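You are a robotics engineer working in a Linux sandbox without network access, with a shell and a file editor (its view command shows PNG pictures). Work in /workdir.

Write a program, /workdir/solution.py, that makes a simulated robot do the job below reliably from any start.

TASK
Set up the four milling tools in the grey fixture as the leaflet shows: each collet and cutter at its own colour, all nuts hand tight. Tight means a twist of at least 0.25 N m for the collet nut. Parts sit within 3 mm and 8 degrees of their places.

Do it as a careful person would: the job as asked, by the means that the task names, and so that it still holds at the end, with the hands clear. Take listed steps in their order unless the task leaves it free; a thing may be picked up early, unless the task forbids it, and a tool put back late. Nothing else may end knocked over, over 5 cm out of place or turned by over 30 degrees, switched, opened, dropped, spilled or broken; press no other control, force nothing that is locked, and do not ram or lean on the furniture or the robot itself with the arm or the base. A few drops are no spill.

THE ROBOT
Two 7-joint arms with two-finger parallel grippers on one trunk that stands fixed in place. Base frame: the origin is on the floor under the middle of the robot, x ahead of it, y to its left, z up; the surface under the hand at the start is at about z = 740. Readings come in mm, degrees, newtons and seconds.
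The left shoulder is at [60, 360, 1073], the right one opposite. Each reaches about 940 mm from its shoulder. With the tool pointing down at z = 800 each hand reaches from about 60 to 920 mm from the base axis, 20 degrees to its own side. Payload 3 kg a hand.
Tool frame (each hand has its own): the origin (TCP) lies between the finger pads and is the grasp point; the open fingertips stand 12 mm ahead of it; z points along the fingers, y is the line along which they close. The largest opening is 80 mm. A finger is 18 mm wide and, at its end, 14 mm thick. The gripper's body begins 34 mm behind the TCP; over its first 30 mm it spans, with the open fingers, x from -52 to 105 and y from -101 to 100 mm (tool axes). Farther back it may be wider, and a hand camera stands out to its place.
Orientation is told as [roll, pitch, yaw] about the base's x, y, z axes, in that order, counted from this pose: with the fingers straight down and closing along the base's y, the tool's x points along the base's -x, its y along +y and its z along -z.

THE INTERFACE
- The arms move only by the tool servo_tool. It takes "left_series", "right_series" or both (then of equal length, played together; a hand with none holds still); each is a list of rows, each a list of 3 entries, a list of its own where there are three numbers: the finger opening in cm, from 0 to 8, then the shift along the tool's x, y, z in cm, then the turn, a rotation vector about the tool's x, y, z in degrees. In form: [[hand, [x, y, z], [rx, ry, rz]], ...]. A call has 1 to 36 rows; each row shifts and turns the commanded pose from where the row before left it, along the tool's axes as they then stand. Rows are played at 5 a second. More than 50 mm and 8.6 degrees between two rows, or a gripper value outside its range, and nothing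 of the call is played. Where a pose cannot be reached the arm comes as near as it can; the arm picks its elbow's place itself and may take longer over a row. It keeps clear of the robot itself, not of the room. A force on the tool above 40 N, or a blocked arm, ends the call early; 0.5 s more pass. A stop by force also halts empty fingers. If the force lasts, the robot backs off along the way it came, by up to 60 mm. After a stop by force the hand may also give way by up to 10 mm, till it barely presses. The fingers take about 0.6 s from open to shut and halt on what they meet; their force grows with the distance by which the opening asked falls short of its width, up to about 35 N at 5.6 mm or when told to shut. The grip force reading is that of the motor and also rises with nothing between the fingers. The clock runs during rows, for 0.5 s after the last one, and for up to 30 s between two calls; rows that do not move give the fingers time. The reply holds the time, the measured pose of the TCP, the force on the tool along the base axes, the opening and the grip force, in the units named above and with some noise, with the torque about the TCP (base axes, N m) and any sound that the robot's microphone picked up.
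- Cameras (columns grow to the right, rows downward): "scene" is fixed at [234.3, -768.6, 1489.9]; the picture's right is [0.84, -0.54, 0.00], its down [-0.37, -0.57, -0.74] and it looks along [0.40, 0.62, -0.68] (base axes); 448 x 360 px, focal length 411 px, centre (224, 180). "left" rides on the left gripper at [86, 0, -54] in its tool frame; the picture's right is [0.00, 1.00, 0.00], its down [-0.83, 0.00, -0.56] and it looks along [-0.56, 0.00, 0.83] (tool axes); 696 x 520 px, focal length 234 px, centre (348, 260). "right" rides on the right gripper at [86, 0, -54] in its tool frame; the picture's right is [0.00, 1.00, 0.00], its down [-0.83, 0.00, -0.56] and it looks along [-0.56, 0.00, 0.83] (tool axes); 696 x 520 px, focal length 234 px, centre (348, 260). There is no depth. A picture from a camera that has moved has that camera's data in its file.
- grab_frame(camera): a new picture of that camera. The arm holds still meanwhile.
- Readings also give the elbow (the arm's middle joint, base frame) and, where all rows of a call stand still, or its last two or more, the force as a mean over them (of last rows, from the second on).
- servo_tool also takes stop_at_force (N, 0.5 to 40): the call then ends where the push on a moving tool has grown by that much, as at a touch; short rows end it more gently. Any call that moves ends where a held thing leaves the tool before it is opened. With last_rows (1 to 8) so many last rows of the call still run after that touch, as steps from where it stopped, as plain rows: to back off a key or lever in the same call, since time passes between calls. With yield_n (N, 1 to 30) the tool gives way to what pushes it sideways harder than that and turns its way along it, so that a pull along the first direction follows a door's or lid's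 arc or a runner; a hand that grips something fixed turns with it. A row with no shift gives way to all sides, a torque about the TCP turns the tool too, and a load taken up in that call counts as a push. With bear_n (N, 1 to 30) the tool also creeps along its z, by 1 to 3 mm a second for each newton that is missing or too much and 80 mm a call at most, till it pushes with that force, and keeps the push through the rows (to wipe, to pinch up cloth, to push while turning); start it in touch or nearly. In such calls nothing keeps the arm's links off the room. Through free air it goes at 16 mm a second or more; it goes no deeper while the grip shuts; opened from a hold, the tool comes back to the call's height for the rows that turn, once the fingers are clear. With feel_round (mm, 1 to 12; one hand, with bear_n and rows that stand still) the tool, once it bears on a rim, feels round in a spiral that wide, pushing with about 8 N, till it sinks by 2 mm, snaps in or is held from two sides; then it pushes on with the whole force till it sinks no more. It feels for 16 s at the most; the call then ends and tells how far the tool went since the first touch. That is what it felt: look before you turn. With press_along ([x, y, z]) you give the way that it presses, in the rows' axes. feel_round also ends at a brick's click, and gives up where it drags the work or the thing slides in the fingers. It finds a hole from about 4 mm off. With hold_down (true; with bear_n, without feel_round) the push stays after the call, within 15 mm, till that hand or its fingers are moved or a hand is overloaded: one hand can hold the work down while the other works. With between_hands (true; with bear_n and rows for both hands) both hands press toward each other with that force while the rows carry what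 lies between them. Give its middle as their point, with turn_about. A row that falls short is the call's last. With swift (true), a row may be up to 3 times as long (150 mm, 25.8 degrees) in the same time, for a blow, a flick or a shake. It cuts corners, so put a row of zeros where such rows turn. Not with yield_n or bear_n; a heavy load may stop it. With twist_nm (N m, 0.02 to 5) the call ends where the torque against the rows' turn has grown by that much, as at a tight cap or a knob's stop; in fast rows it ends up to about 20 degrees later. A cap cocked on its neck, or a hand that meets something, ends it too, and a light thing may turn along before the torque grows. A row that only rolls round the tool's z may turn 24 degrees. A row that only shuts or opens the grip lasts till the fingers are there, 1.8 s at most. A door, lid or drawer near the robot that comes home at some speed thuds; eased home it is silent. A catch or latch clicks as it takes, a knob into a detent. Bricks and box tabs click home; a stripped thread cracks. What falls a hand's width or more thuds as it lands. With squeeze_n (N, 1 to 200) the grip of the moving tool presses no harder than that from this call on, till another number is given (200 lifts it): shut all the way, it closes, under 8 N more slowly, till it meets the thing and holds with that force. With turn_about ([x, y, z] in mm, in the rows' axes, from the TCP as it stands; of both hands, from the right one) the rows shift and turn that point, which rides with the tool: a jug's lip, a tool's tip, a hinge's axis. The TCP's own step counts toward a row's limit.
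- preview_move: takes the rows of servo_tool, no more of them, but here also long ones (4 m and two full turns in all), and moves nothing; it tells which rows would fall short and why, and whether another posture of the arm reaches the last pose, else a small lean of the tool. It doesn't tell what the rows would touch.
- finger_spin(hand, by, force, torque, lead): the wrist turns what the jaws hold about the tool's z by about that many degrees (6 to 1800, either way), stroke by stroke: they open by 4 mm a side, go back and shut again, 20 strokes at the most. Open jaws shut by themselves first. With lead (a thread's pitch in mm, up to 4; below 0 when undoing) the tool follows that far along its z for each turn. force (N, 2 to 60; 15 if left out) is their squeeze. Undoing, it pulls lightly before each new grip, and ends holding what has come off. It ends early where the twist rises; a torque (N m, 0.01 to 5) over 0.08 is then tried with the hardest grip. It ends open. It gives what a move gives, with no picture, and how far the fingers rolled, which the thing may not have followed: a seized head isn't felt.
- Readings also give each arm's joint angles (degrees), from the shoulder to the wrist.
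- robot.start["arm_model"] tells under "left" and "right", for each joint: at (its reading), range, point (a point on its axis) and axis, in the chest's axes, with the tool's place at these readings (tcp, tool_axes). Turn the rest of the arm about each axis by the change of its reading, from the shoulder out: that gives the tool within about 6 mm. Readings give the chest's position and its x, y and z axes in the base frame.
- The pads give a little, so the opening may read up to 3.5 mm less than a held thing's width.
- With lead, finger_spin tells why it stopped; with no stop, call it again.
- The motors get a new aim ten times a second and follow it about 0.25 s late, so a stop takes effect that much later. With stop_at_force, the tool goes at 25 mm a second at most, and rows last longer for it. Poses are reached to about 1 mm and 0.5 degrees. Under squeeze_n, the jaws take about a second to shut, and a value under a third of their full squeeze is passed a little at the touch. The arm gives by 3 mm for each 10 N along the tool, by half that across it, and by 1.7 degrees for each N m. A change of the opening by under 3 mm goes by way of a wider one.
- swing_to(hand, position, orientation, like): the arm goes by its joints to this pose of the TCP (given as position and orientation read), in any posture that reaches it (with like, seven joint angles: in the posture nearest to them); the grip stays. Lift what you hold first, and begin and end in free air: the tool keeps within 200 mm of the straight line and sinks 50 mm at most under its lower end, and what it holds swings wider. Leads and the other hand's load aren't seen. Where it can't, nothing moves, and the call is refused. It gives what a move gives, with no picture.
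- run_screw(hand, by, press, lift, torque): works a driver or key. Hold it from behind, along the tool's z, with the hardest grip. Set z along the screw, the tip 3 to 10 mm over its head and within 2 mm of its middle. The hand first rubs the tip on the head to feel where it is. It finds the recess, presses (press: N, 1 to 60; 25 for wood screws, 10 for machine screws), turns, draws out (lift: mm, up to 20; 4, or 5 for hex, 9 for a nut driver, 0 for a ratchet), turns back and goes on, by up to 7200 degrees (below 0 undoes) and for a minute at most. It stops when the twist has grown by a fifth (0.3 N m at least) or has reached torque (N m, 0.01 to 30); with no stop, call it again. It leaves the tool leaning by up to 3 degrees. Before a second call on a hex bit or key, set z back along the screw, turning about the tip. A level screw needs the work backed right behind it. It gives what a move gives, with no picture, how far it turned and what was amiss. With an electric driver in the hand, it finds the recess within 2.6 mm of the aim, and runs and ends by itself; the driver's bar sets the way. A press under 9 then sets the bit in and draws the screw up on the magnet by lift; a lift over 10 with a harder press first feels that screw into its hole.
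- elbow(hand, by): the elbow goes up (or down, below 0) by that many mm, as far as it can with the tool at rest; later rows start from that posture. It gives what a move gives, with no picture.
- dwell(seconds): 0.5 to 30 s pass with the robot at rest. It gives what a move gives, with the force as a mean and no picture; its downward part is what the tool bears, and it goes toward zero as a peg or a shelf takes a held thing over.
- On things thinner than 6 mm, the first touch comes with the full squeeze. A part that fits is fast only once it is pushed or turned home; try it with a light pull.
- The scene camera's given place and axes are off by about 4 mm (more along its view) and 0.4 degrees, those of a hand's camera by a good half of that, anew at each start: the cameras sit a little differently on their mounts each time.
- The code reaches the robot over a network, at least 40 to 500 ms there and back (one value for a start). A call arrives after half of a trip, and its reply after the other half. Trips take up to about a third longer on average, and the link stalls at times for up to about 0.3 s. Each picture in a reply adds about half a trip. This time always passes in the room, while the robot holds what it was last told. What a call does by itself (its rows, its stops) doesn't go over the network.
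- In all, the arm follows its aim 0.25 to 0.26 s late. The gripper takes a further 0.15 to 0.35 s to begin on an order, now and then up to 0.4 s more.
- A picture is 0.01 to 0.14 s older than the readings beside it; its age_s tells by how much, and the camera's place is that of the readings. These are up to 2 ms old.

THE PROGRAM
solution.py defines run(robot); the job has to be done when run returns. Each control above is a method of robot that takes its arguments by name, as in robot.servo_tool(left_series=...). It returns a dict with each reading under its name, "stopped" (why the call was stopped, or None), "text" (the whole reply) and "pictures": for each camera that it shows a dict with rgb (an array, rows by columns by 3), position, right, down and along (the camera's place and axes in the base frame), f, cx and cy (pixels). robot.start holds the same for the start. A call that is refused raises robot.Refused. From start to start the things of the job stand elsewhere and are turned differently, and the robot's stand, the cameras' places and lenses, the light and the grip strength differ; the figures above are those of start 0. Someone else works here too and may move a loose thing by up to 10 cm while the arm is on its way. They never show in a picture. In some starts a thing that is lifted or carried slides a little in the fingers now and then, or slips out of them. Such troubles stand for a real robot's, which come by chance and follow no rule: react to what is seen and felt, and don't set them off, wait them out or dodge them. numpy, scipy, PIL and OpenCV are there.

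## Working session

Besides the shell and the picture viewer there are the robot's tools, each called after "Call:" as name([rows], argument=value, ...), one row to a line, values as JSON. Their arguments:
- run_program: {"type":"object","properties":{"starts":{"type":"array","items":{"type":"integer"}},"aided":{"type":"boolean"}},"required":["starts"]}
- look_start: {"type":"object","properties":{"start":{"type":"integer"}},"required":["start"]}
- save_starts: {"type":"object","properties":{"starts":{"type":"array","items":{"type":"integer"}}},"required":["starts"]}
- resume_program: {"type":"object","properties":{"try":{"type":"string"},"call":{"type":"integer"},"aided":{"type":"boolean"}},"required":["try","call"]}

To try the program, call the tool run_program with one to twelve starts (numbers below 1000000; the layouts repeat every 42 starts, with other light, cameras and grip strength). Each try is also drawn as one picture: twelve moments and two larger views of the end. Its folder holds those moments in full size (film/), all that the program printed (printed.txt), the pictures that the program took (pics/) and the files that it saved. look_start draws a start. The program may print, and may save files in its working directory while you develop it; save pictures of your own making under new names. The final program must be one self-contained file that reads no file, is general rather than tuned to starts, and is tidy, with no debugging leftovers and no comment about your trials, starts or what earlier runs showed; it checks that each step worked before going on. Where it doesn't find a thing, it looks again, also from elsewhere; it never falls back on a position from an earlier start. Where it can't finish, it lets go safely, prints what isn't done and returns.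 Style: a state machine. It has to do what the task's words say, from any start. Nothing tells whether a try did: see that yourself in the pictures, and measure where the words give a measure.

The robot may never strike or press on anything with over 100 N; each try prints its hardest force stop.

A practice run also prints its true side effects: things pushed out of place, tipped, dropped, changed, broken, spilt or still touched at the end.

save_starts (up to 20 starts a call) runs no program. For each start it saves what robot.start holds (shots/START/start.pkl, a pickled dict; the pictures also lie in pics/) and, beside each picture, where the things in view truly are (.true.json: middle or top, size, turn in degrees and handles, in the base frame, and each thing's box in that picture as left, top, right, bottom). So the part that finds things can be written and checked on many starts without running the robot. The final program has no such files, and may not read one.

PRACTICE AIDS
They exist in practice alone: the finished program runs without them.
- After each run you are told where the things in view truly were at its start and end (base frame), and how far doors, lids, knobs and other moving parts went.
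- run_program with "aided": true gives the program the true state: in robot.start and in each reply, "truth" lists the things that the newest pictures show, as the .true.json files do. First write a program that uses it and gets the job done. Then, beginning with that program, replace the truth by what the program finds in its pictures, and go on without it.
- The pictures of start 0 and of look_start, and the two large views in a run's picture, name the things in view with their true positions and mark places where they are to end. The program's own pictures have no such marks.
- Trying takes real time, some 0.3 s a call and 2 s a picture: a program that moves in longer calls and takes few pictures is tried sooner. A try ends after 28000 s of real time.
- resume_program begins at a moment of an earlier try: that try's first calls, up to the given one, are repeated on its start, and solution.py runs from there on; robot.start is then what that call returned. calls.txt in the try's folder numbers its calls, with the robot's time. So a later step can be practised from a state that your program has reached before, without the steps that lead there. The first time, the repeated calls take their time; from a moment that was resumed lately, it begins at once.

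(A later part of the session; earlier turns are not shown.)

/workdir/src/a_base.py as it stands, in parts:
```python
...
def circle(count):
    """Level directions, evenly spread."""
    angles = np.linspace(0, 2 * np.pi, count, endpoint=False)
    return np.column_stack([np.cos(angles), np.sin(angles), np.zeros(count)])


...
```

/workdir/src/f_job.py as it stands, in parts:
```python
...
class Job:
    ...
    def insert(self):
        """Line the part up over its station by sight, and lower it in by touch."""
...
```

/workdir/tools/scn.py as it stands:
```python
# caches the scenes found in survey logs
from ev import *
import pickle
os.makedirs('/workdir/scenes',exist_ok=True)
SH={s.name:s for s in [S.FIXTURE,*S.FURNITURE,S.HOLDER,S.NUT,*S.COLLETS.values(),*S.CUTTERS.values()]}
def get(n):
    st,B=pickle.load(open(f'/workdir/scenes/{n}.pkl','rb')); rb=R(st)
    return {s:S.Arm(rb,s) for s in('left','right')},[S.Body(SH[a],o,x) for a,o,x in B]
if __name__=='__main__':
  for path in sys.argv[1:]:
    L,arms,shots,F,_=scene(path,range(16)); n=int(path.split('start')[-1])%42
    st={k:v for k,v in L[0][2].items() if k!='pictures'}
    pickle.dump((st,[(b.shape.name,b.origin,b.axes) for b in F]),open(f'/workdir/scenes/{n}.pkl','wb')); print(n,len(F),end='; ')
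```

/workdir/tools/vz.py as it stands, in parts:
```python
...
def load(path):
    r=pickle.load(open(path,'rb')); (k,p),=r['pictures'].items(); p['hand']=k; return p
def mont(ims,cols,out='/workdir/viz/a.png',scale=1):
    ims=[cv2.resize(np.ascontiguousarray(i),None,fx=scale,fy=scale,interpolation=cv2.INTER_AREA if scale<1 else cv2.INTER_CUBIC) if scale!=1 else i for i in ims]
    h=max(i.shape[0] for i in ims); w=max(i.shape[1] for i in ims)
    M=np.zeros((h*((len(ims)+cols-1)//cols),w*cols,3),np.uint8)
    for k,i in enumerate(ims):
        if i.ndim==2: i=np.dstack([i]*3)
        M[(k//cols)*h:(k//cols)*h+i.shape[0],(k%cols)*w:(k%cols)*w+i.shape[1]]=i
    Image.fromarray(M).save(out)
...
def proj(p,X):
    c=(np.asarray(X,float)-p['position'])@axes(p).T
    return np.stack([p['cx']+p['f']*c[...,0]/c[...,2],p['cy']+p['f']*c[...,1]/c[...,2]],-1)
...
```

Call:
run_program(starts=[858165,687284])

```text
start 858165: the program ran to its end; ended at 1240 s after 630 calls; force stops 0; side effects: none; picture: runs/030_start858165/film.png
truly, at the start (base frame, mm): tool holder middle [526.0, 174.0, 761.0], turned -56.0 degrees; red collet middle [633.0, -395.0, 763.0], turned -174.0 degrees; ball nose cutter middle [580.0, -461.0, 779.0], turned -174.0 degrees; tool holder middle [453.0, -63.0, 763.0], turned 95.0 degrees; yellow collet middle [556.0, -308.0, 757.0], turned 103.0 degrees; taper cutter middle [699.0, -448.0, 781.0], turned -174.0 degrees; tool holder middle [418.0, 270.0, 763.0], turned -154.0 degrees; green collet middle [704.0, -299.0, 757.0], turned 74.0 degrees; end cutter middle [520.0, -467.0, 781.0], turned -174.0 degrees; tool holder middle [620.0, 421.0, 763.0], turned 19.0 degrees; blue collet middle [718.0, -204.0, 757.0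], turned 136.0 degrees; roughing cutter middle [640.0, -455.0, 780.0], turned -174.0 degrees; collet nut middle [761.0, 102.0, 752.0], turned -12.0 degrees; collet nut middle [705.0, 18.0, 752.0], turned 7.0 degrees; collet nut middle [725.0, -144.0, 752.0], turned 74.0 degrees; collet nut middle [812.0, -188.0, 752.0], turned -18.0 degrees
truly, at the end (base frame, mm): tool holder middle [630.0, -116.0, 814.0], turned -92.0 degrees; red collet middle [630.0, 65.0, 865.0], turned -63.0 degrees; ball nose cutter middle [630.0, 65.0, 881.0], turned -80.0 degrees; tool holder middle [630.0, -206.0, 814.0], turned -91.0 degrees; yellow collet middle [630.0, -25.0, 865.0], turned 91.0 degrees; taper cutter middle [630.0, -25.0, 883.0], turned -106.0 degrees; tool holder middle [630.0, 65.0, 814.0], turned 88.0 degrees; green collet middle [631.0, -116.0, 865.0], turned 103.0 degrees; end cutter middle [631.0, -116.0, 883.0], turned -113.0 degrees; tool holder middle [630.0, -25.0, 814.0], turned 88.0 degrees; roughing cutter middle [630.0, -206.0, 882.0], turned -133.0 degrees; collet nut middle [630.0, 65.0, 874.0], turned -36.0 degrees; collet nut middle [630.0, -25.0, 874.0], turned -58.0 degrees; collet nut middle [630.0, -116.0, 874.0], turned 80.0 degrees; collet nut middle [630.0, -206.0, 874.0], turned -68.0 degrees
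The tool holder is in place at the blue socket.
The tool holder is in place at the red socket.
The tool holder is in place at the yellow socket.
The tool holder is in place at the green socket.
The yellow collet is in place at the yellow socket.
The green collet is in place at the green socket.
The red collet is in place at the red socket.
The blue collet is in place at the blue socket.
The blue cutter is in place at the blue socket.
The yellow cutter is in place at the yellow socket.
The green cutter is in place at the green socket.
The red cutter is in place at the red socket.
The collet nut is in place at the blue socket.
The collet nut is in place at the green socket.
The collet nut is in place at the red socket.
The collet nut is in place at the yellow socket.
Done at the red socket: the nut withstood a twist of 0.28 N m.
Done at the yellow socket: the nut withstood a twist of 0.28 N m.
Done at the green socket: the nut withstood a twist of 0.28 N m.
Done at the blue socket: the nut withstood a twist of 0.28 N m.

start 687284: the program ran to its end; ended at 1484 s after 789 calls; force stops 0; side effects: none; picture: runs/030_start687284/film.png
truly, at the start (base frame, mm): tool holder middle [697.0, 116.0, 763.0], turned -87.0 degrees; red collet middle [529.0, -275.0, 757.0], turned 11.0 degrees; ball nose cutter middle [664.0, -397.0, 779.0], turned 173.0 degrees; tool holder middle [829.0, 297.0, 763.0], turned 141.0 degrees; yellow collet middle [449.0, -270.0, 757.0], turned 174.0 degrees; taper cutter middle [783.0, -412.0, 781.0], turned 173.0 degrees; tool holder middle [624.0, 465.0, 761.0], turned 115.0 degrees; green collet middle [769.0, -250.0, 757.0], turned -83.0 degrees; end cutter middle [605.0, -390.0, 781.0], turned 173.0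 degrees; tool holder middle [818.0, 191.0, 763.0], turned -137.0 degrees; blue collet middle [672.0, -338.0, 763.0], turned 173.0 degrees; roughing cutter middle [724.0, -405.0, 780.0], turned 173.0 degrees; collet nut middle [816.0, 94.0, 752.0], turned -131.0 degrees; collet nut middle [824.0, -26.0, 752.0], turned 28.0 degrees; collet nut middle [737.0, -42.0, 752.0], turned -111.0 degrees; collet nut middle [732.0, -120.0, 752.0], turned 13.0 degrees
truly, at the end (base frame, mm): tool holder middle [630.0, -156.0, 814.0], turned 89.0 degrees; red collet middle [630.0, 115.0, 865.0], turned 18.0 degrees; ball nose cutter middle [630.0, 115.0, 881.0], turned -109.0 degrees; tool holder middle [630.0, -65.0, 814.0], turned 88.0 degrees; yellow collet middle [630.0, 26.0, 865.0], turned -137.0 degrees; taper cutter middle [630.0, 26.0, 883.0], turned -114.0 degrees; tool holder middle [630.0, 115.0, 814.0], turned -91.0 degrees; green collet middle [630.0, -64.0, 865.0], turned -86.0 degrees; end cutter middle [630.0, -64.0, 883.0], turned -139.0 degrees; tool holder middle [630.0, 26.0, 814.0], turned 88.0 degrees; roughing cutter middle [630.0, -156.0, 882.0], turned -145.0 degrees; collet nut middle [630.0, 26.0, 874.0], turned -171.0 degrees; collet nut middle [630.0, 115.0, 874.0], turned -80.0 degrees; collet nut middle [630.0, -65.0, 874.0], turned -129.0 degrees; collet nut middle [630.0, -156.0, 874.0], turned -9.0 degrees
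The tool holder is in place at the red socket.
The tool holder is in place at the yellow socket.
The tool holder is in place at the green socket.
The tool holder is in place at the blue socket.
The yellow collet is in place at the yellow socket.
The red collet is in place at the red socket.
The green collet is in place at the green socket.
The blue collet is in place at the blue socket.
The blue cutter is in place at the blue socket.
The yellow cutter is in place at the yellow socket.
The green cutter is in place at the green socket.
The red cutter is in place at the red socket.
Setback in pick: the collet nut is no longer where it was
The collet nut is in place at the red socket.
The collet nut is in place at the yellow socket.
The collet nut is in place at the blue socket.
The collet nut is in place at the green socket.
Done at the red socket: the nut withstood a twist of 0.28 N m.
Done at the yellow socket: the nut withstood a twist of 0.28 N m.
Done at the green socket: the nut withstood a twist of 0.28 N m.
Done at the blue socket: the nut withstood a twist of 0.28 N m.
```

```bash
cd /workdir && md5sum solution.py && ls runs | tail -4 && ls runs/030_start687284 runs/030_start687284/pics | head -30; ls runs/030_start687284/pics | wc -l
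```

```text
b0c96213a1a380355abc3c5261b262f7  solution.py
028_start46
029_start80
030_start687284
030_start858165
runs/030_start687284:
calls.txt
film
film.png
pics
printed.txt
solution.py

runs/030_start687284/pics:
000_left.json
000_left.png
000_right.json
000_right.png
000_scene.json
000_scene.png
007_left.json
007_left.png
010_left.json
010_left.png
014_left.json
014_left.png
017_left.json
017_left.png
021_left.json
021_left.png
025_left.json
025_left.png
028_left.json
028_left.png
036_right.json
168
```

View /workdir/runs/030_start858165/film.png

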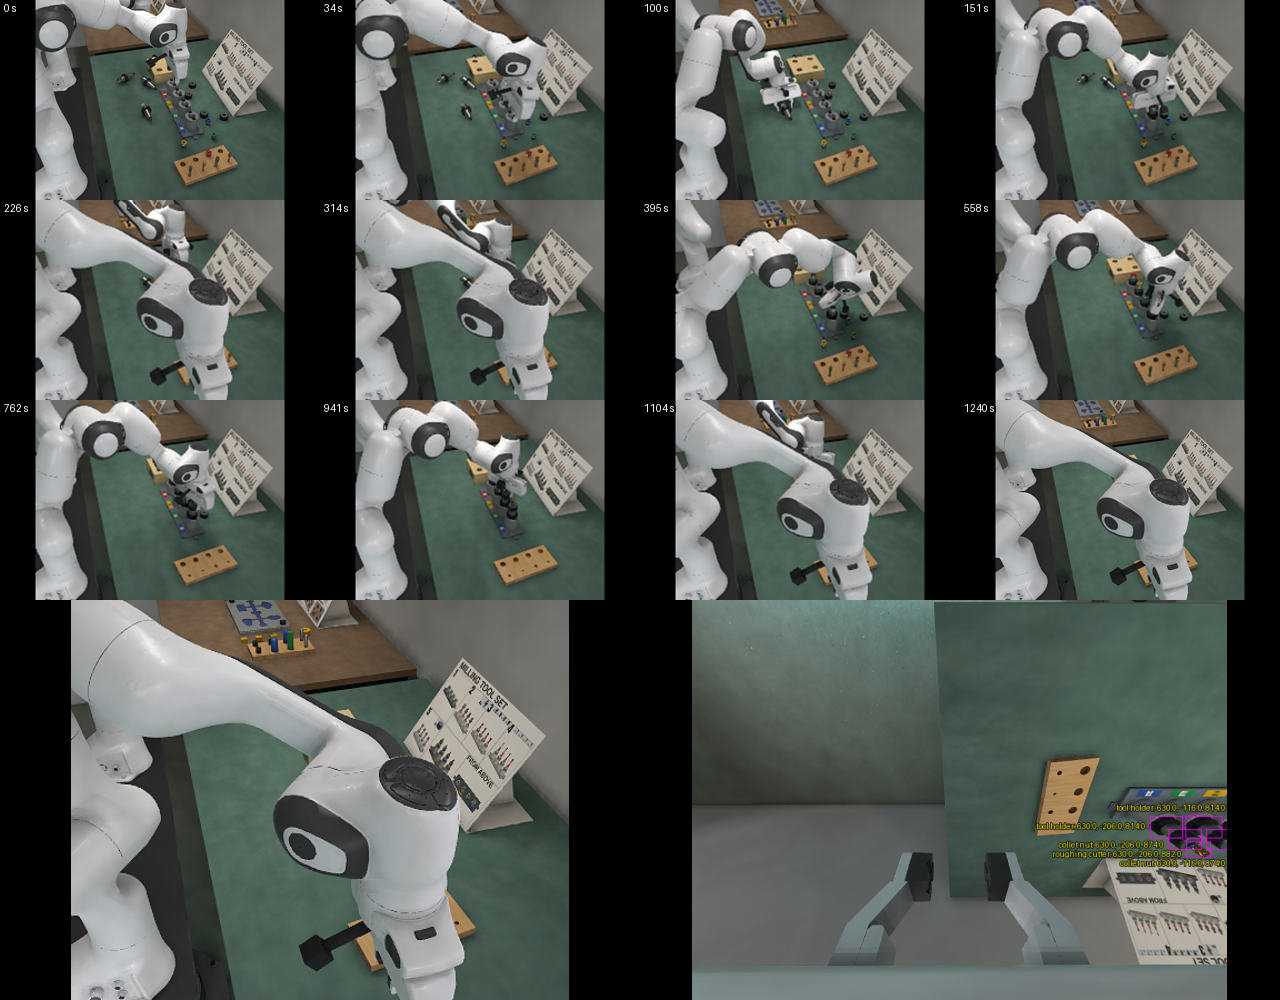

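View /workdir/runs/030_start687284/film.png

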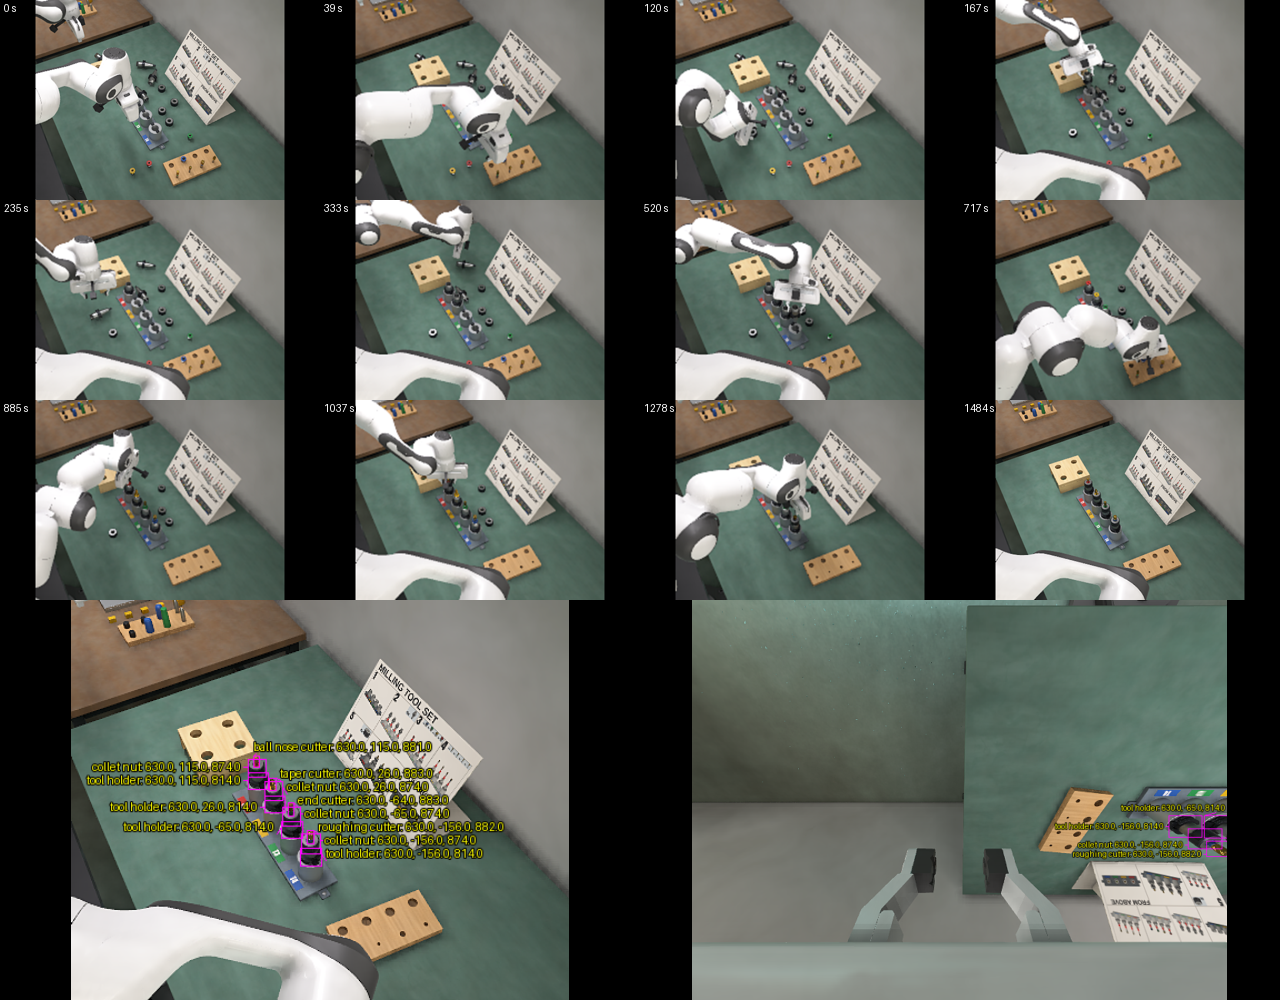

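```bash
cd /workdir && ls runs/030_start687284/pics/*.png | xargs -n1 basename | tr '\n' ' '; cat tools/vz.py | head -20; python3 - <<'E'
import json,glob
for f in sorted(glob.glob('runs/030_start687284/pics/*.json')):
    n=int(f.split('/')[-1][:3])
    if 470<n<620:
        d=json.load(open(f)); print(f.split('/')[-1],[round(v) for v in d['position']])
E
```

```text
000_left.png 000_right.png 000_scene.png 007_left.png 010_left.png 014_left.png 017_left.png 021_left.png 025_left.png 028_left.png 036_right.png 039_right.png 043_right.png 046_right.png 050_right.png 053_right.png 057_right.png 061_right.png 064_right.png 069_right.png 091_right.png 095_right.png 098_right.png 106_left.png 118_left.png 137_left.png 156_left.png 159_left.png 163_left.png 170_left.png 182_left.png 212_left.png 230_left.png 233_left.png 236_left.png 243_left.png 255_left.png 283_left.png 301_left.png 305_left.png 308_left.png 313_left.png 325_left.png 353_left.png 362_left.png 378_left.png 389_left.png 402_right.png 412_right.png 424_right.png 434_right.png 448_right.png 458_right.png 471_right.png 481_right.png 494_right.png 505_right.png 519_right.png 528_right.png 542_right.png 548_right.png 551_right.png 554_right.png 557_right.png 560_right.png 563_right.png 566_right.png 570_right.png 573_right.png 578_left.png 581_left.png 584_left.png 587_left.png 590_left.png 593_left.png 596_left.png 602_left.png 611_left.png 661_left.png 670_left.png 728_right.png 738_right.png 788_right.png 797_right.png import numpy as np, pickle, cv2
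from PIL import Image
def load(path):
    r=pickle.load(open(path,'rb')); (k,p),=r['pictures'].items(); p['hand']=k; return p
def mont(ims,cols,out='/workdir/viz/a.png',scale=1):
    ims=[cv2.resize(np.ascontiguousarray(i),None,fx=scale,fy=scale,interpolation=cv2.INTER_AREA if scale<1 else cv2.INTER_CUBIC) if scale!=1 else i for i in ims]
    h=max(i.shape[0] for i in ims); w=max(i.shape[1] for i in ims)
    M=np.zeros((h*((len(ims)+cols-1)//cols),w*cols,3),np.uint8)
    for k,i in enumerate(ims):
        if i.ndim==2: i=np.dstack([i]*3)
        M[(k//cols)*h:(k//cols)*h+i.shape[0],(k%cols)*w:(k%cols)*w+i.shape[1]]=i
    Image.fromarray(M).save(out)
def axes(p): return np.array([p['right'],p['down'],p['along']])
def proj(p,X):
    c=(np.asarray(X,float)-p['position'])@axes(p).T
    return np.stack([p['cx']+p['f']*c[...,0]/c[...,2],p['cy']+p['f']*c[...,1]/c[...,2]],-1)
def ray(p,uv):
    d=np.array([(uv[0]-p['cx'])/p['f'],(uv[1]-p['cy'])/p['f'],1])@axes(p); return d/np.linalg.norm(d)
def tri(obs):
    A=np.zeros((3,3)); b=np.zeros(3)
471_right.json [730, -480, 926]
481_right.json [673, -49, 1020]
494_right.json [539, -449, 925]
505_right.json [631, -150, 1019]
519_right.json [610, -465, 926]
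528_right.json [686, 50, 1020]
542_right.json [374, -41, 887]
548_right.json [482, -351, 1075]
551_right.json [482, -581, 1075]
554_right.json [704, -580, 1054]
557_right.json [705, -351, 1055]
560_right.json [705, -121, 1055]
563_right.json [482, -121, 1075]
566_right.json [655, -131, 1029]
570_right.json [655, -272, 1028]
573_right.json [795, -201, 1028]
578_left.json [482, 341, 1075]
581_left.json [704, 340, 1055]
584_left.json [705, 111, 1054]
587_left.json [481, 110, 1075]
590_left.json [654, -49, 1029]
593_left.json [655, 91, 1029]
596_left.json [794, 20, 1029]
602_left.json [340, -31, 890]
611_left.json [548, 148, 1023]
```

```bash
cd /workdir && python3 - <<'E'
import sys; sys.path.insert(0,'tools')
from vz import *
import json
ims=[]
for n in ['095_right','542_right','563_right','602_left']:
    p=json.load(open(f'runs/030_start687284/pics/{n}.json')); im=np.array(Image.open(f'runs/030_start687284/pics/{n}.png').convert('RGB'))
    if 'cx' not in p: print(p)
    try:
        u=proj(p,[460,-40,765]); cv2.circle(im,tuple(int(v) for v in u),4,(255,0,255),1)
    except Exception as e: print(e,p.keys())
    cv2.putText(im,n,(5,20),0,.6,(255,255,0),2); ims.append(im)
mont(ims,2)
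E
```

```text
(no output)
```

View /workdir/viz/a.png

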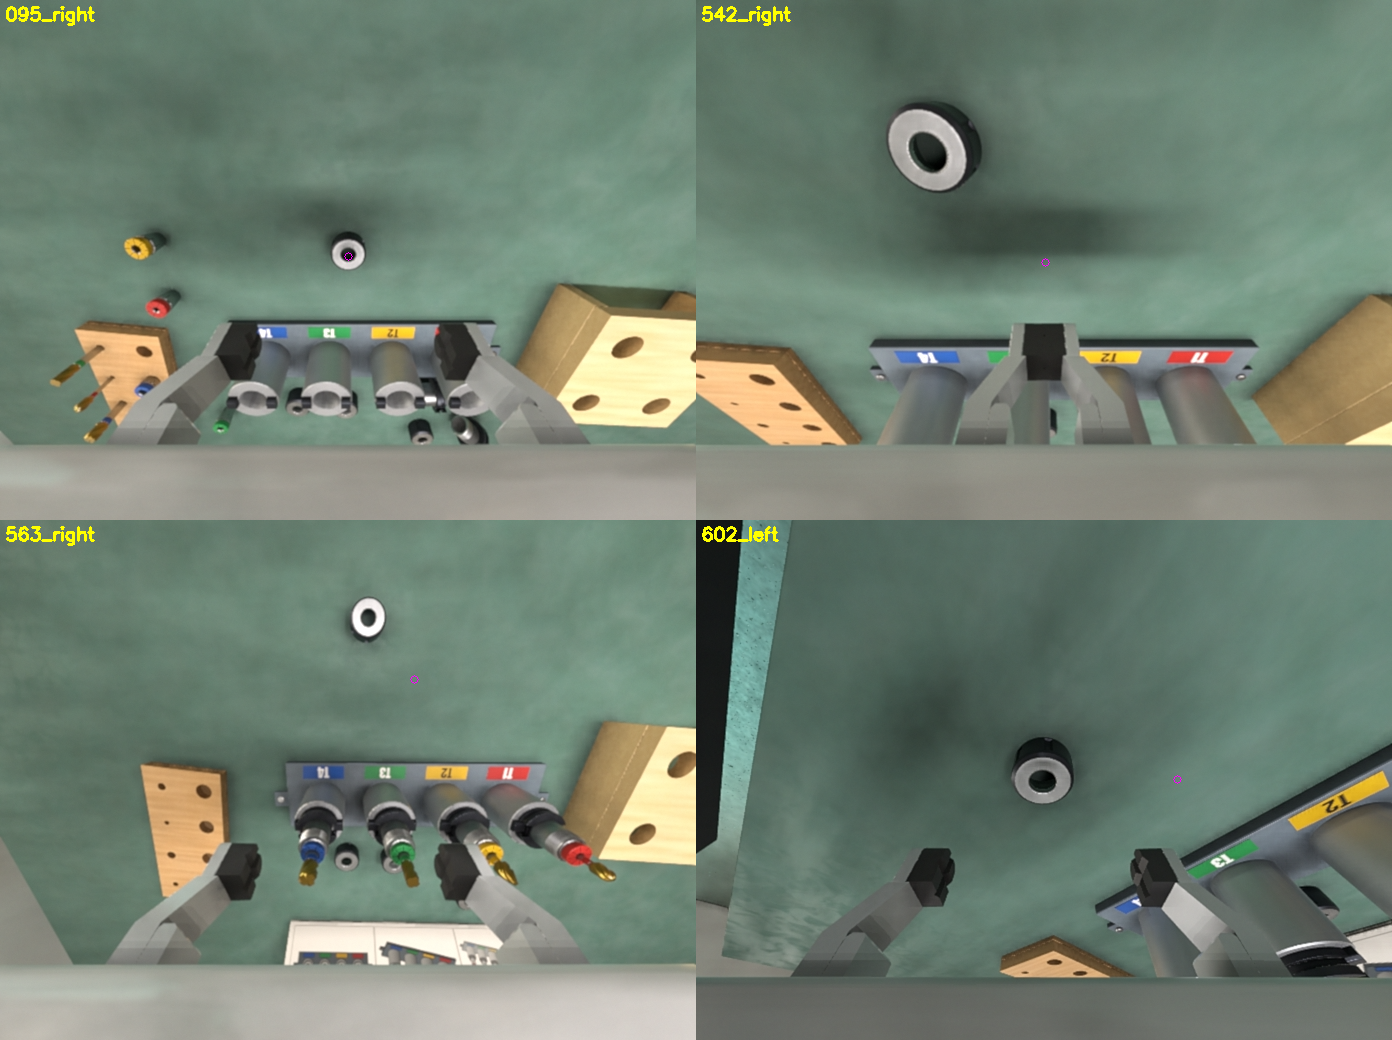

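Call:
run_program(starts=[943317,496105,665563])

```text
start 943317: the program ran to its end; ended at 1089 s after 559 calls; force stops 0; side effects: none; picture: runs/031_start943317/film.png
truly, at the start (base frame, mm): tool holder middle [409.0, -127.0, 763.0], turned -97.0 degrees; red collet middle [736.0, -433.0, 757.0], turned 125.0 degrees; ball nose cutter middle [652.0, -627.0, 779.0], turned -178.0 degrees; tool holder middle [594.0, -250.0, 763.0], turned -150.0 degrees; yellow collet middle [432.0, -392.0, 757.0], turned 77.0 degrees; taper cutter middle [772.0, -624.0, 781.0], turned -178.0 degrees; tool holder middle [714.0, 204.0, 763.0], turned 179.0 degrees; green collet middle [784.0, -487.0, 757.0], turned -134.0 degrees; end cutter middle [592.0, -629.0, 781.0], turned -178.0 degrees; tool holder middle [841.0, 34.0, 763.0], turned 89.0 degrees; blue collet middle [837.0, -440.0, 757.0], turned 122.0 degrees; roughing cutter middle [712.0, -625.0, 780.0], turned -178.0 degrees; collet nut middle [748.0, -199.0, 752.0], turned -54.0 degrees; collet nut middle [886.0, -200.0, 752.0], turned -137.0 degrees; collet nut middle [796.0, -354.0, 752.0], turned 31.0 degrees; collet nut middle [774.0, -283.0, 752.0], turned 87.0 degrees
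truly, at the end (base frame, mm): tool holder middle [680.0, -405.0, 814.0], turned -91.0 degrees; red collet middle [736.0, -433.0, 757.0], turned 125.0 degrees; ball nose cutter middle [652.0, -627.0, 779.0], turned -178.0 degrees; tool holder middle [680.0, -135.0, 814.0], turned -91.0 degrees; yellow collet middle [432.0, -392.0, 757.0], turned 77.0 degrees; taper cutter middle [772.0, -624.0, 781.0], turned -178.0 degrees; tool holder middle [680.0, -225.0, 814.0], turned -88.0 degrees; green collet middle [784.0, -487.0, 757.0], turned -134.0 degrees; end cutter middle [592.0, -629.0, 781.0], turned -178.0 degrees; tool holder middle [841.0, 34.0, 763.0], turned 89.0 degrees; roughing cutter middle [712.0, -625.0, 780.0], turned -178.0 degrees; collet nut middle [748.0, -199.0, 752.0], turned -54.0 degrees; collet nut middle [886.0, -200.0, 752.0], turned -137.0 degrees; collet nut middle [796.0, -354.0, 752.0], turned 31.0 degrees; collet nut middle [774.0, -283.0, 752.0], turned 87.0 degrees; riser pin middle [688.0, 753.0, 780.0], turned 180.0 degrees
The tool holder is in place at the blue socket.
The tool holder is in place at the red socket.
Setback in pick: the tool holder is not between the fingers
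The tool holder is in place at the yellow socket.
No part that is due can be found and reached.
No part that is due can be found and reached.
No part that is due can be found and reached.
No part that is due can be found and reached.
No part that is due can be found and reached.
Not done at the red socket: red collet, red cutter, collet nut.
Not done at the yellow socket: yellow collet, yellow cutter, collet nut.
Not done at the green socket: tool holder, green collet, green cutter, collet nut.
Not done at the blue socket: blue collet, blue cutter, collet nut.

start 496105: the program ran to its end; ended at 1473 s after 746 calls; force stops 0; side effects: none; picture: runs/031_start496105/film.png
truly, at the start (base frame, mm): tool holder middle [486.0, 111.0, 763.0], turned -140.0 degrees; red collet middle [709.0, -319.0, 757.0], turned 62.0 degrees; ball nose cutter middle [639.0, -480.0, 779.0], turned -177.0 degrees; tool holder middle [486.0, -52.0, 763.0], turned -32.0 degrees; yellow collet middle [534.0, -214.0, 757.0], turned -158.0 degrees; taper cutter middle [759.0, -474.0, 781.0], turned -177.0 degrees; tool holder middle [421.0, 246.0, 763.0], turned 45.0 degrees; green collet middle [825.0, -374.0, 757.0], turned 14.0 degrees; end cutter middle [579.0, -483.0, 781.0], turned -177.0 degrees; tool holder middle [699.0, -55.0, 763.0], turned -39.0 degrees; blue collet middle [615.0, -353.0, 751.0], turned 175.0 degrees; roughing cutter middle [699.0, -477.0, 780.0], turned -177.0 degrees; collet nut middle [733.0, 72.0, 752.0], turned -73.0 degrees; collet nut middle [827.0, -18.0, 752.0], turned 21.0 degrees; collet nut middle [736.0, -184.0, 752.0], turned 136.0 degrees; collet nut middle [775.0, -296.0, 752.0], turned 114.0 degrees
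truly, at the end (base frame, mm): tool holder middle [630.0, 15.0, 814.0], turned 88.0 degrees; red collet middle [630.0, 15.0, 865.0], turned 115.0 degrees; ball nose cutter middle [630.0, 15.0, 881.0], turned -100.0 degrees; tool holder middle [630.0, -166.0, 814.0], turned 89.0 degrees; yellow collet middle [629.0, -76.0, 865.0], turned -143.0 degrees; taper cutter middle [629.0, -76.0, 883.0], turned -127.0 degrees; tool holder middle [630.0, -76.0, 814.0], turned 88.0 degrees; end cutter middle [630.0, -166.0, 883.0], turned -117.0 degrees; tool holder middle [630.0, -256.0, 814.0], turned 89.0 degrees; roughing cutter middle [630.0, -256.0, 882.0], turned -137.0 degrees; collet nut middle [630.0, 15.0, 874.0], turned -101.0 degrees; collet nut middle [630.0, -76.0, 874.0], turned 17.0 degrees; collet nut middle [630.0, -166.0, 874.0], turned 111.0 degrees; collet nut middle [630.0, -256.0, 874.0], turned 121.0 degrees; riser pin middle [638.0, 903.0, 780.0], turned 180.0 degrees
The tool holder is in place at the red socket.
The tool holder is in place at the blue socket.
The tool holder is in place at the green socket.
The tool holder is in place at the yellow socket.
The yellow collet is in place at the yellow socket.
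The green collet is in place at the green socket.
The red collet is in place at the red socket.
The blue collet is in place at the blue socket.
The blue cutter is in place at the blue socket.
The yellow cutter is in place at the yellow socket.
The green cutter is in place at the green socket.
The red cutter is in place at the red socket.
The collet nut is in place at the blue socket.
The collet nut is in place at the green socket.
The collet nut is in place at the yellow socket.
The collet nut is in place at the red socket.
Done at the red socket: the nut withstood a twist of 0.28 N m.
Done at the yellow socket: the nut withstood a twist of 0.28 N m.
Done at the green socket: the nut withstood a twist of 0.28 N m.
Done at the blue socket: the nut withstood a twist of 0.28 N m.

start 665563: the program ran to its end; ended at 1302 s after 587 calls; force stops 0; side effects: none; picture: runs/031_start665563/film.png
truly, at the start (base frame, mm): tool holder middle [509.0, 175.0, 763.0], turned 0.0 degrees; red collet middle [703.0, -405.0, 757.0], turned 71.0 degrees; ball nose cutter middle [657.0, -547.0, 779.0], turned 160.0 degrees; tool holder middle [382.0, -44.0, 763.0], turned 74.0 degrees; yellow collet middle [436.0, -425.0, 757.0], turned -137.0 degrees; taper cutter middle [770.0, -588.0, 781.0], turned 160.0 degrees; tool holder middle [877.0, 223.0, 763.0], turned 2.0 degrees; green collet middle [695.0, -299.0, 757.0], turned -90.0 degrees; end cutter middle [601.0, -526.0, 781.0], turned 160.0 degrees; tool holder middle [433.0, -198.0, 763.0], turned 71.0 degrees; blue collet middle [576.0, -385.0, 757.0], turned -105.0 degrees; roughing cutter middle [713.0, -567.0, 780.0], turned 160.0 degrees; collet nut middle [788.0, 5.0, 752.0], turned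 -77.0 degrees; collet nut middle [728.0, -114.0, 752.0], turned 127.0 degrees; collet nut middle [737.0, -195.0, 752.0], turned 77.0 degrees; collet nut middle [842.0, -327.0, 752.0], turned -47.0 degrees
truly, at the end (base frame, mm): tool holder middle [509.0, 175.0, 763.0], turned 0.0 degrees; red collet middle [703.0, -405.0, 757.0], turned 71.0 degrees; ball nose cutter middle [657.0, -547.0, 779.0], turned 160.0 degrees; tool holder middle [630.0, -35.0, 814.0], turned 88.0 degrees; yellow collet middle [436.0, -425.0, 757.0], turned -137.0 degrees; taper cutter middle [770.0, -588.0, 781.0], turned 160.0 degrees; tool holder middle [630.0, -215.0, 814.0], turned -91.0 degrees; green collet middle [695.0, -299.0, 757.0], turned -90.0 degrees; end cutter middle [601.0, -526.0, 781.0], turned 160.0 degrees; tool holder middle [630.0, -125.0, 814.0], turned 89.0 degrees; blue collet middle [576.0, -385.0, 757.0], turned -105.0 degrees; roughing cutter middle [713.0, -567.0, 780.0], turned 160.0 degrees; collet nut middle [788.0, 5.0, 752.0], turned -77.0 degrees; collet nut middle [728.0, -114.0, 752.0], turned 127.0 degrees; collet nut middle [737.0, -195.0, 752.0], turned 77.0 degrees; collet nut middle [842.0, -327.0, 752.0], turned -47.0 degrees
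The tool holder is in place at the red socket.
The tool holder is in place at the yellow socket.
The tool holder is in place at the green socket.
No part that is due can be found and reached.
No part that is due can be found and reached.
No part that is due can be found and reached.
No part that is due can be found and reached.
No part that is due can be found and reached.
Not done at the red socket: red collet, red cutter, collet nut.
Not done at the yellow socket: yellow collet, yellow cutter, collet nut.
Not done at the green socket: green collet, green cutter, collet nut.
Not done at the blue socket: tool holder, blue collet, blue cutter, collet nut.
```

View /workdir/runs/031_start943317/film.png

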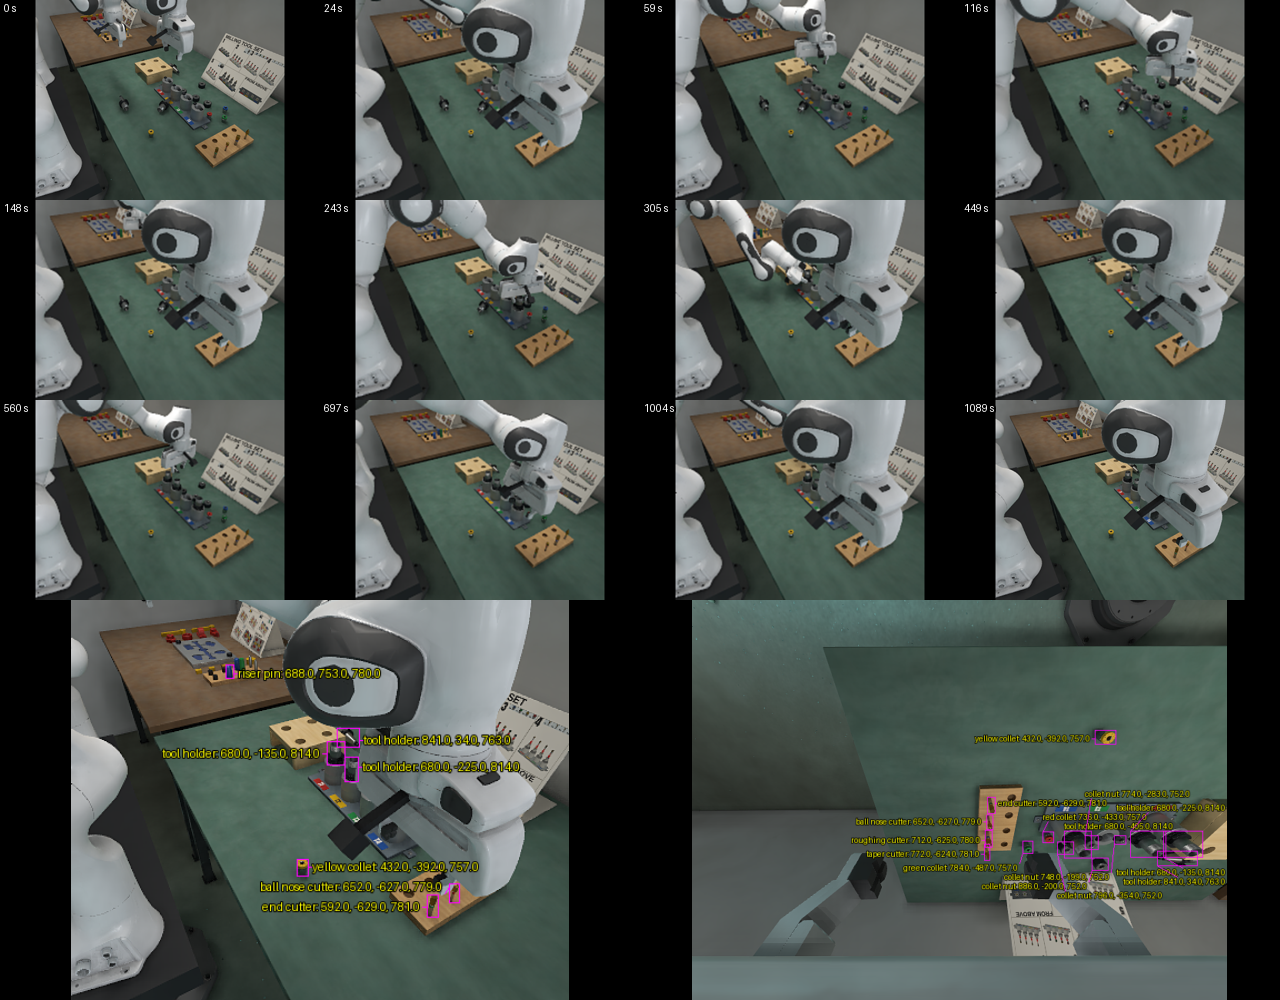

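View /workdir/runs/031_start665563/film.png

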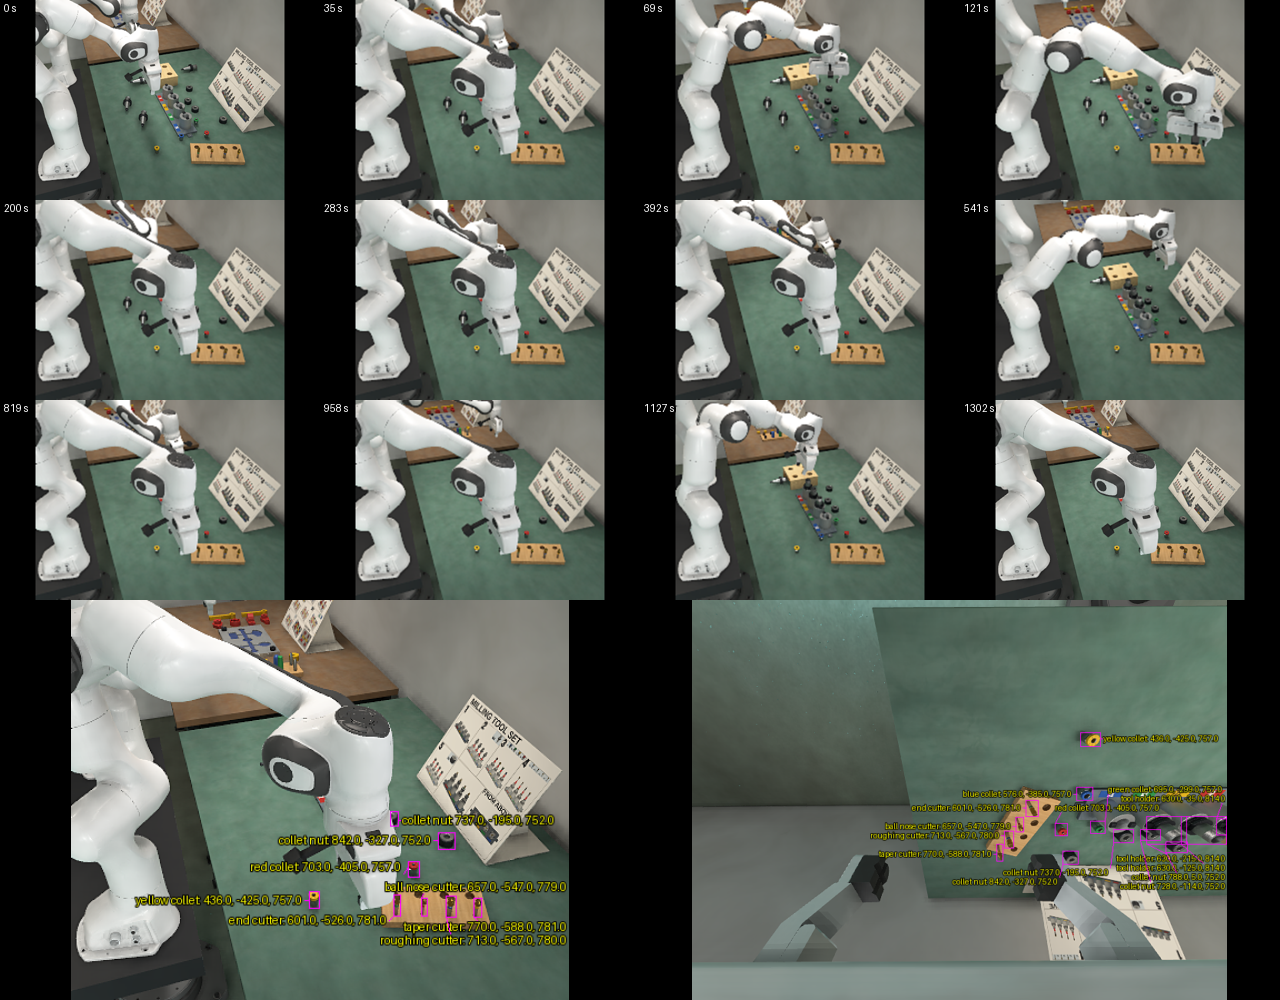

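View /workdir/runs/031_start496105/film.png

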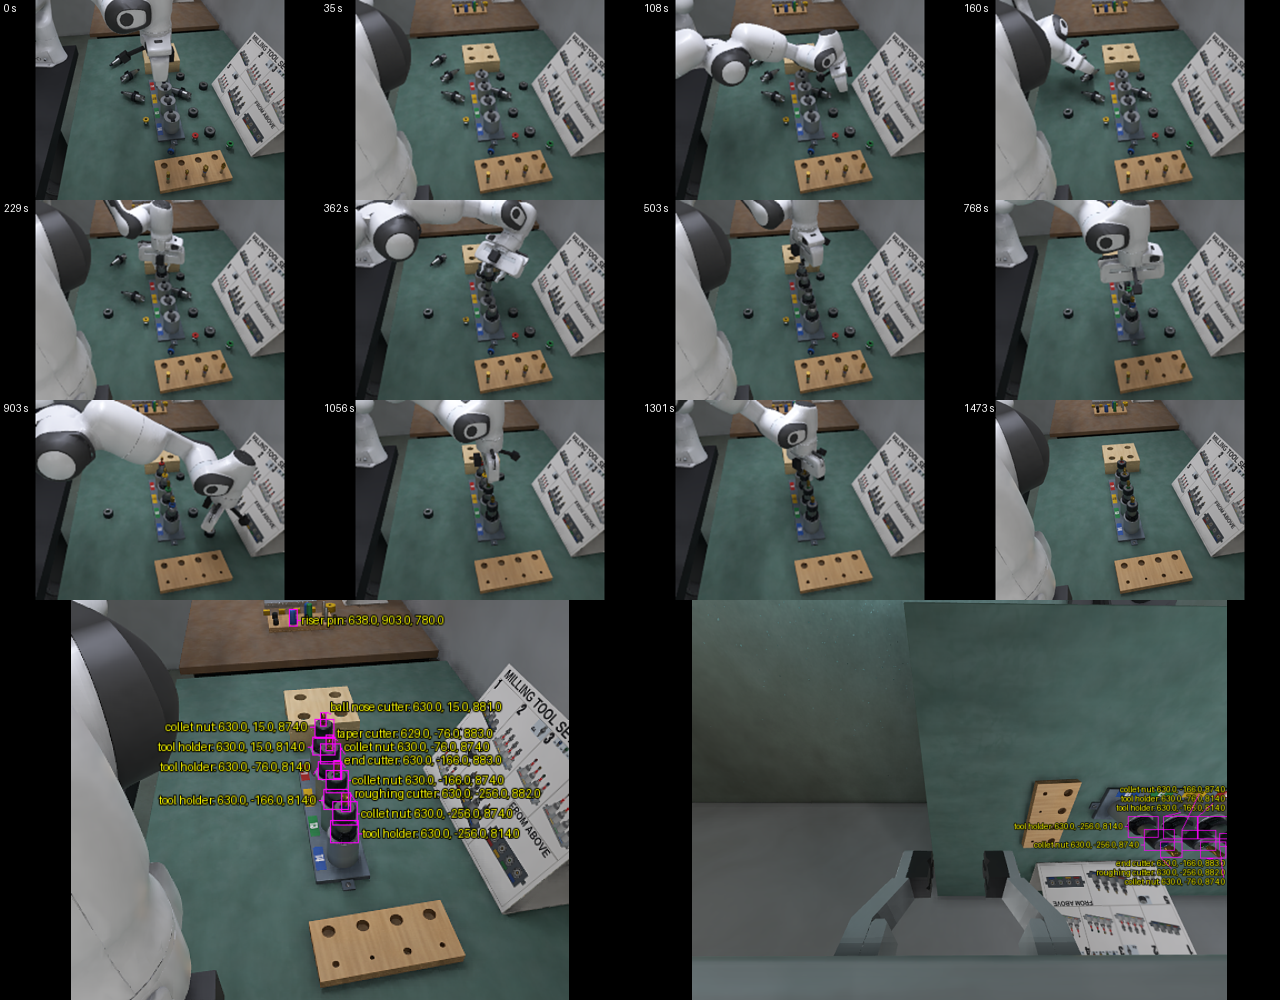

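```bash
cd /workdir; cat runs/031_start665563/pics/007_left.json; echo; ls runs/031_start665563/pics/*.png | xargs -n1 basename | tr '\n' ' '; echo;  ls runs/031_start943317/pics/*.png | xargs -n1 basename | tr '\n' ' '; ls shots | tr '\n' ' '; ls shots/39 shots/39/pics; cat tools/st.py; cat shots/39/pics/*scene.true.json | head -c 1500
```

```text
000_left.png 000_right.png 000_scene.png 006_left.png 010_left.png 013_left.png 017_left.png 020_left.png 025_left.png 028_left.png 036_right.png 040_right.png 044_right.png 047_right.png 051_right.png 054_right.png 058_right.png 062_right.png 066_right.png 073_right.png 076_right.png 080_right.png 083_right.png 088_right.png 096_left.png 099_left.png 102_left.png 106_left.png 111_left.png 117_left.png 130_left.png 161_left.png 173_left.png 206_left.png 224_left.png 227_left.png 230_left.png 237_left.png 248_left.png 277_right.png 280_right.png 283_right.png 286_right.png 290_right.png 293_right.png 296_right.png 299_right.png 302_right.png 308_left.png 311_left.png 314_left.png 317_left.png 320_left.png 323_left.png 326_left.png 332_left.png 335_left.png 338_left.png 341_left.png 345_left.png 351_right.png 354_right.png 357_right.png 360_right.png 364_right.png 369_right.png 372_right.png 375_right.png 378_right.png 381_right.png 384_right.png 387_right.png 390_right.png 393_right.png 399_left.png 402_left.png 405_left.png 408_left.png 411_left.png 414_left.png 417_left.png 423_left.png 426_left.png 429_left.png 432_left.png 436_left.png 442_right.png 445_right.png 449_right.png 452_right.png 456_right.png 461_right.png 464_right.png 467_right.png 470_right.png 473_right.png 476_right.png 479_right.png 482_right.png 485_right.png 490_left.png 494_left.png 497_left.png 501_left.png 504_left.png 507_left.png 510_left.png 516_left.png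 519_left.png 522_left.png 525_left.png 529_left.png 534_right.png 537_right.png 540_right.png 543_right.png 548_right.png 552_right.png 555_right.png 558_right.png 561_right.png 564_right.png 569_right.png 572_right.png 575_right.png 578_right.png 583_left.png 586_left.png 589_left.png 593_left.png 596_left.png 599_left.png 602_left.png 608_left.png 611_left.png 614_left.png 617_left.png 621_left.png 626_right.png 629_right.png 632_right.png 635_right.png 639_right.png 
000_left.png 000_right.png 000_scene.png 006_left.png 009_left.png 013_left.png 016_left.png 020_left.png 024_left.png 027_left.png 035_right.png 038_right.png 042_right.png 045_right.png 048_right.png 052_right.png 056_right.png 060_right.png 063_right.png 070_right.png 073_right.png 077_right.png 080_right.png 085_right.png 093_left.png 096_left.png 099_left.png 103_left.png 108_left.png 115_right.png 127_right.png 163_left.png 175_left.png 201_left.png 212_left.png 215_left.png 218_left.png 221_left.png 224_left.png 227_left.png 231_left.png 237_right.png 240_right.png 243_right.png 246_right.png 249_right.png 253_right.png 256_right.png 259_right.png 262_right.png 269_left.png 281_left.png 284_left.png 320_right.png 323_right.png 326_right.png 329_right.png 332_right.png 336_right.png 339_right.png 342_right.png 345_right.png 350_left.png 353_left.png 356_left.png 359_left.png 363_left.png 366_left.png 369_left.png 374_left.png 377_left.png 380_left.png 383_left.png 386_left.png 389_left.png 392_left.png 398_right.png 402_right.png 405_right.png 408_right.png 411_right.png 414_right.png 417_right.png 420_right.png 423_right.png 429_right.png 432_right.png 435_right.png 438_right.png 441_right.png 444_right.png 447_right.png 450_right.png 453_right.png 459_left.png 462_left.png 465_left.png 468_left.png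 471_left.png 474_left.png 477_left.png 483_left.png 486_left.png 489_left.png 492_left.png 496_left.png 501_right.png 504_right.png 507_right.png 510_right.png 515_right.png 519_right.png 522_right.png 525_right.png 528_right.png 531_right.png 536_right.png 539_right.png 542_right.png 545_right.png 550_left.png 553_left.png 556_left.png 560_left.png 563_left.png 566_left.png 569_left.png 575_left.png 578_left.png 581_left.png 584_left.png 588_left.png 593_right.png 596_right.png 599_right.png 602_right.png 606_right.png 0 1 10 11 12 13 14 15 16 17 18 19 2 20 21 22 23 24 25 26 27 28 29 3 30 31 32 33 34 35 36 37 38 39 4 40 41 42 43 5 6 7 8 84 9 shots/39:
pics
start.pkl

shots/39/pics:
000_left.json
000_left.png
000_left.true.json
000_right.json
000_right.png
000_right.true.json
000_scene.json
000_scene.png
000_scene.true.json
# loads a saved state into a Bench
from scn import *
def state(path,n):
    arms,_=get(n); A=list(arms.values())
    k,B,done,me=pickle.load(open(path,'rb')); B=[S.Body(SH[a],o,x) for a,o,x in B]; b=S.Bench(A); b.fixture=B.pop(0)
    while B and B[0].shape in S.FURNITURE: x=B.pop(0); b.furniture[x.shape]=x
    for (c,y),(d,np_) in zip(S.SOCKETS.items(),done):
        b.stations.append(S.Station(c,b.fixture.at([0,y,0]),[B.pop(0) for _ in range(np_)],d))
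    b.loose=B
    return b
{"time_s": 0.0, "things": [{"name": "tool holder", "centre": [409.0, -127.0, 763.0], "size": [46.0, 49.0, 116.0], "yaw": -97.0, "tilt": 90, "foot_top_z": [740.0, 786.0], "box": [146, 155, 163, 183]}, {"name": "red collet", "centre": [737.0, -433.0, 757.0], "size": [24.0, 23.0, 34.0], "yaw": 125.0, "tilt": 0, "foot_top_z": [740.0, 774.0], "box": [276, 231, 286, 246]}, {"name": "ball nose cutter", "centre": [652.0, -627.0, 779.0], "size": [12.0, 12.0, 66.0], "yaw": -178.0, "tilt": 0, "foot_top_z": [746.0, 812.0], "box": [259, 298, 265, 315]}, {"name": "tool holder", "centre": [594.0, -250.0, 763.0], "size": [46.0, 49.0, 116.0], "yaw": -150.0, "tilt": 90, "foot_top_z": [740.0, 786.0], "box": [199, 181, 236, 204]}, {"name": "yellow collet", "centre": [433.0, -392.0, 757.0], "size": [24.0, 23.0, 34.0], "yaw": 77.0, "tilt": 0, "foot_top_z": [740.0, 774.0], "box": [154, 227, 164, 242]}, {"name": "taper cutter", "centre": [772.0, -624.0, 781.0], "size": [14.0, 14.0, 71.0], "yaw": -178.0, "tilt": 0, "foot_top_z": [746.0, 817.0], "box": [314, 291, 323, 309]}, {"name": "tool holder", "centre": [714.0, 204.0, 763.0], "size": [46.0, 49.0, 116.0], "yaw": 179.0, "tilt": 90, "foot_top_z": [740.0, 786.0]}, {"name": "green collet", "centre": [784.0, -487.0, 757.0], "size": [24.0, 23.0, 34.0], "yaw": -134.0, "tilt": 0, "foot_top_z": [740.0, 774.0], "box": [300, 246, 311, 262]}, {"name": "end cutter", "centre": [592.0, -628.0, 781.0], "size": [12.0, 12.0, 70.0], "yaw": -178.0, "tilt": 0, "foot_tcat: runs/031_start665563/pics/007_left.json: No such file or directory
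```

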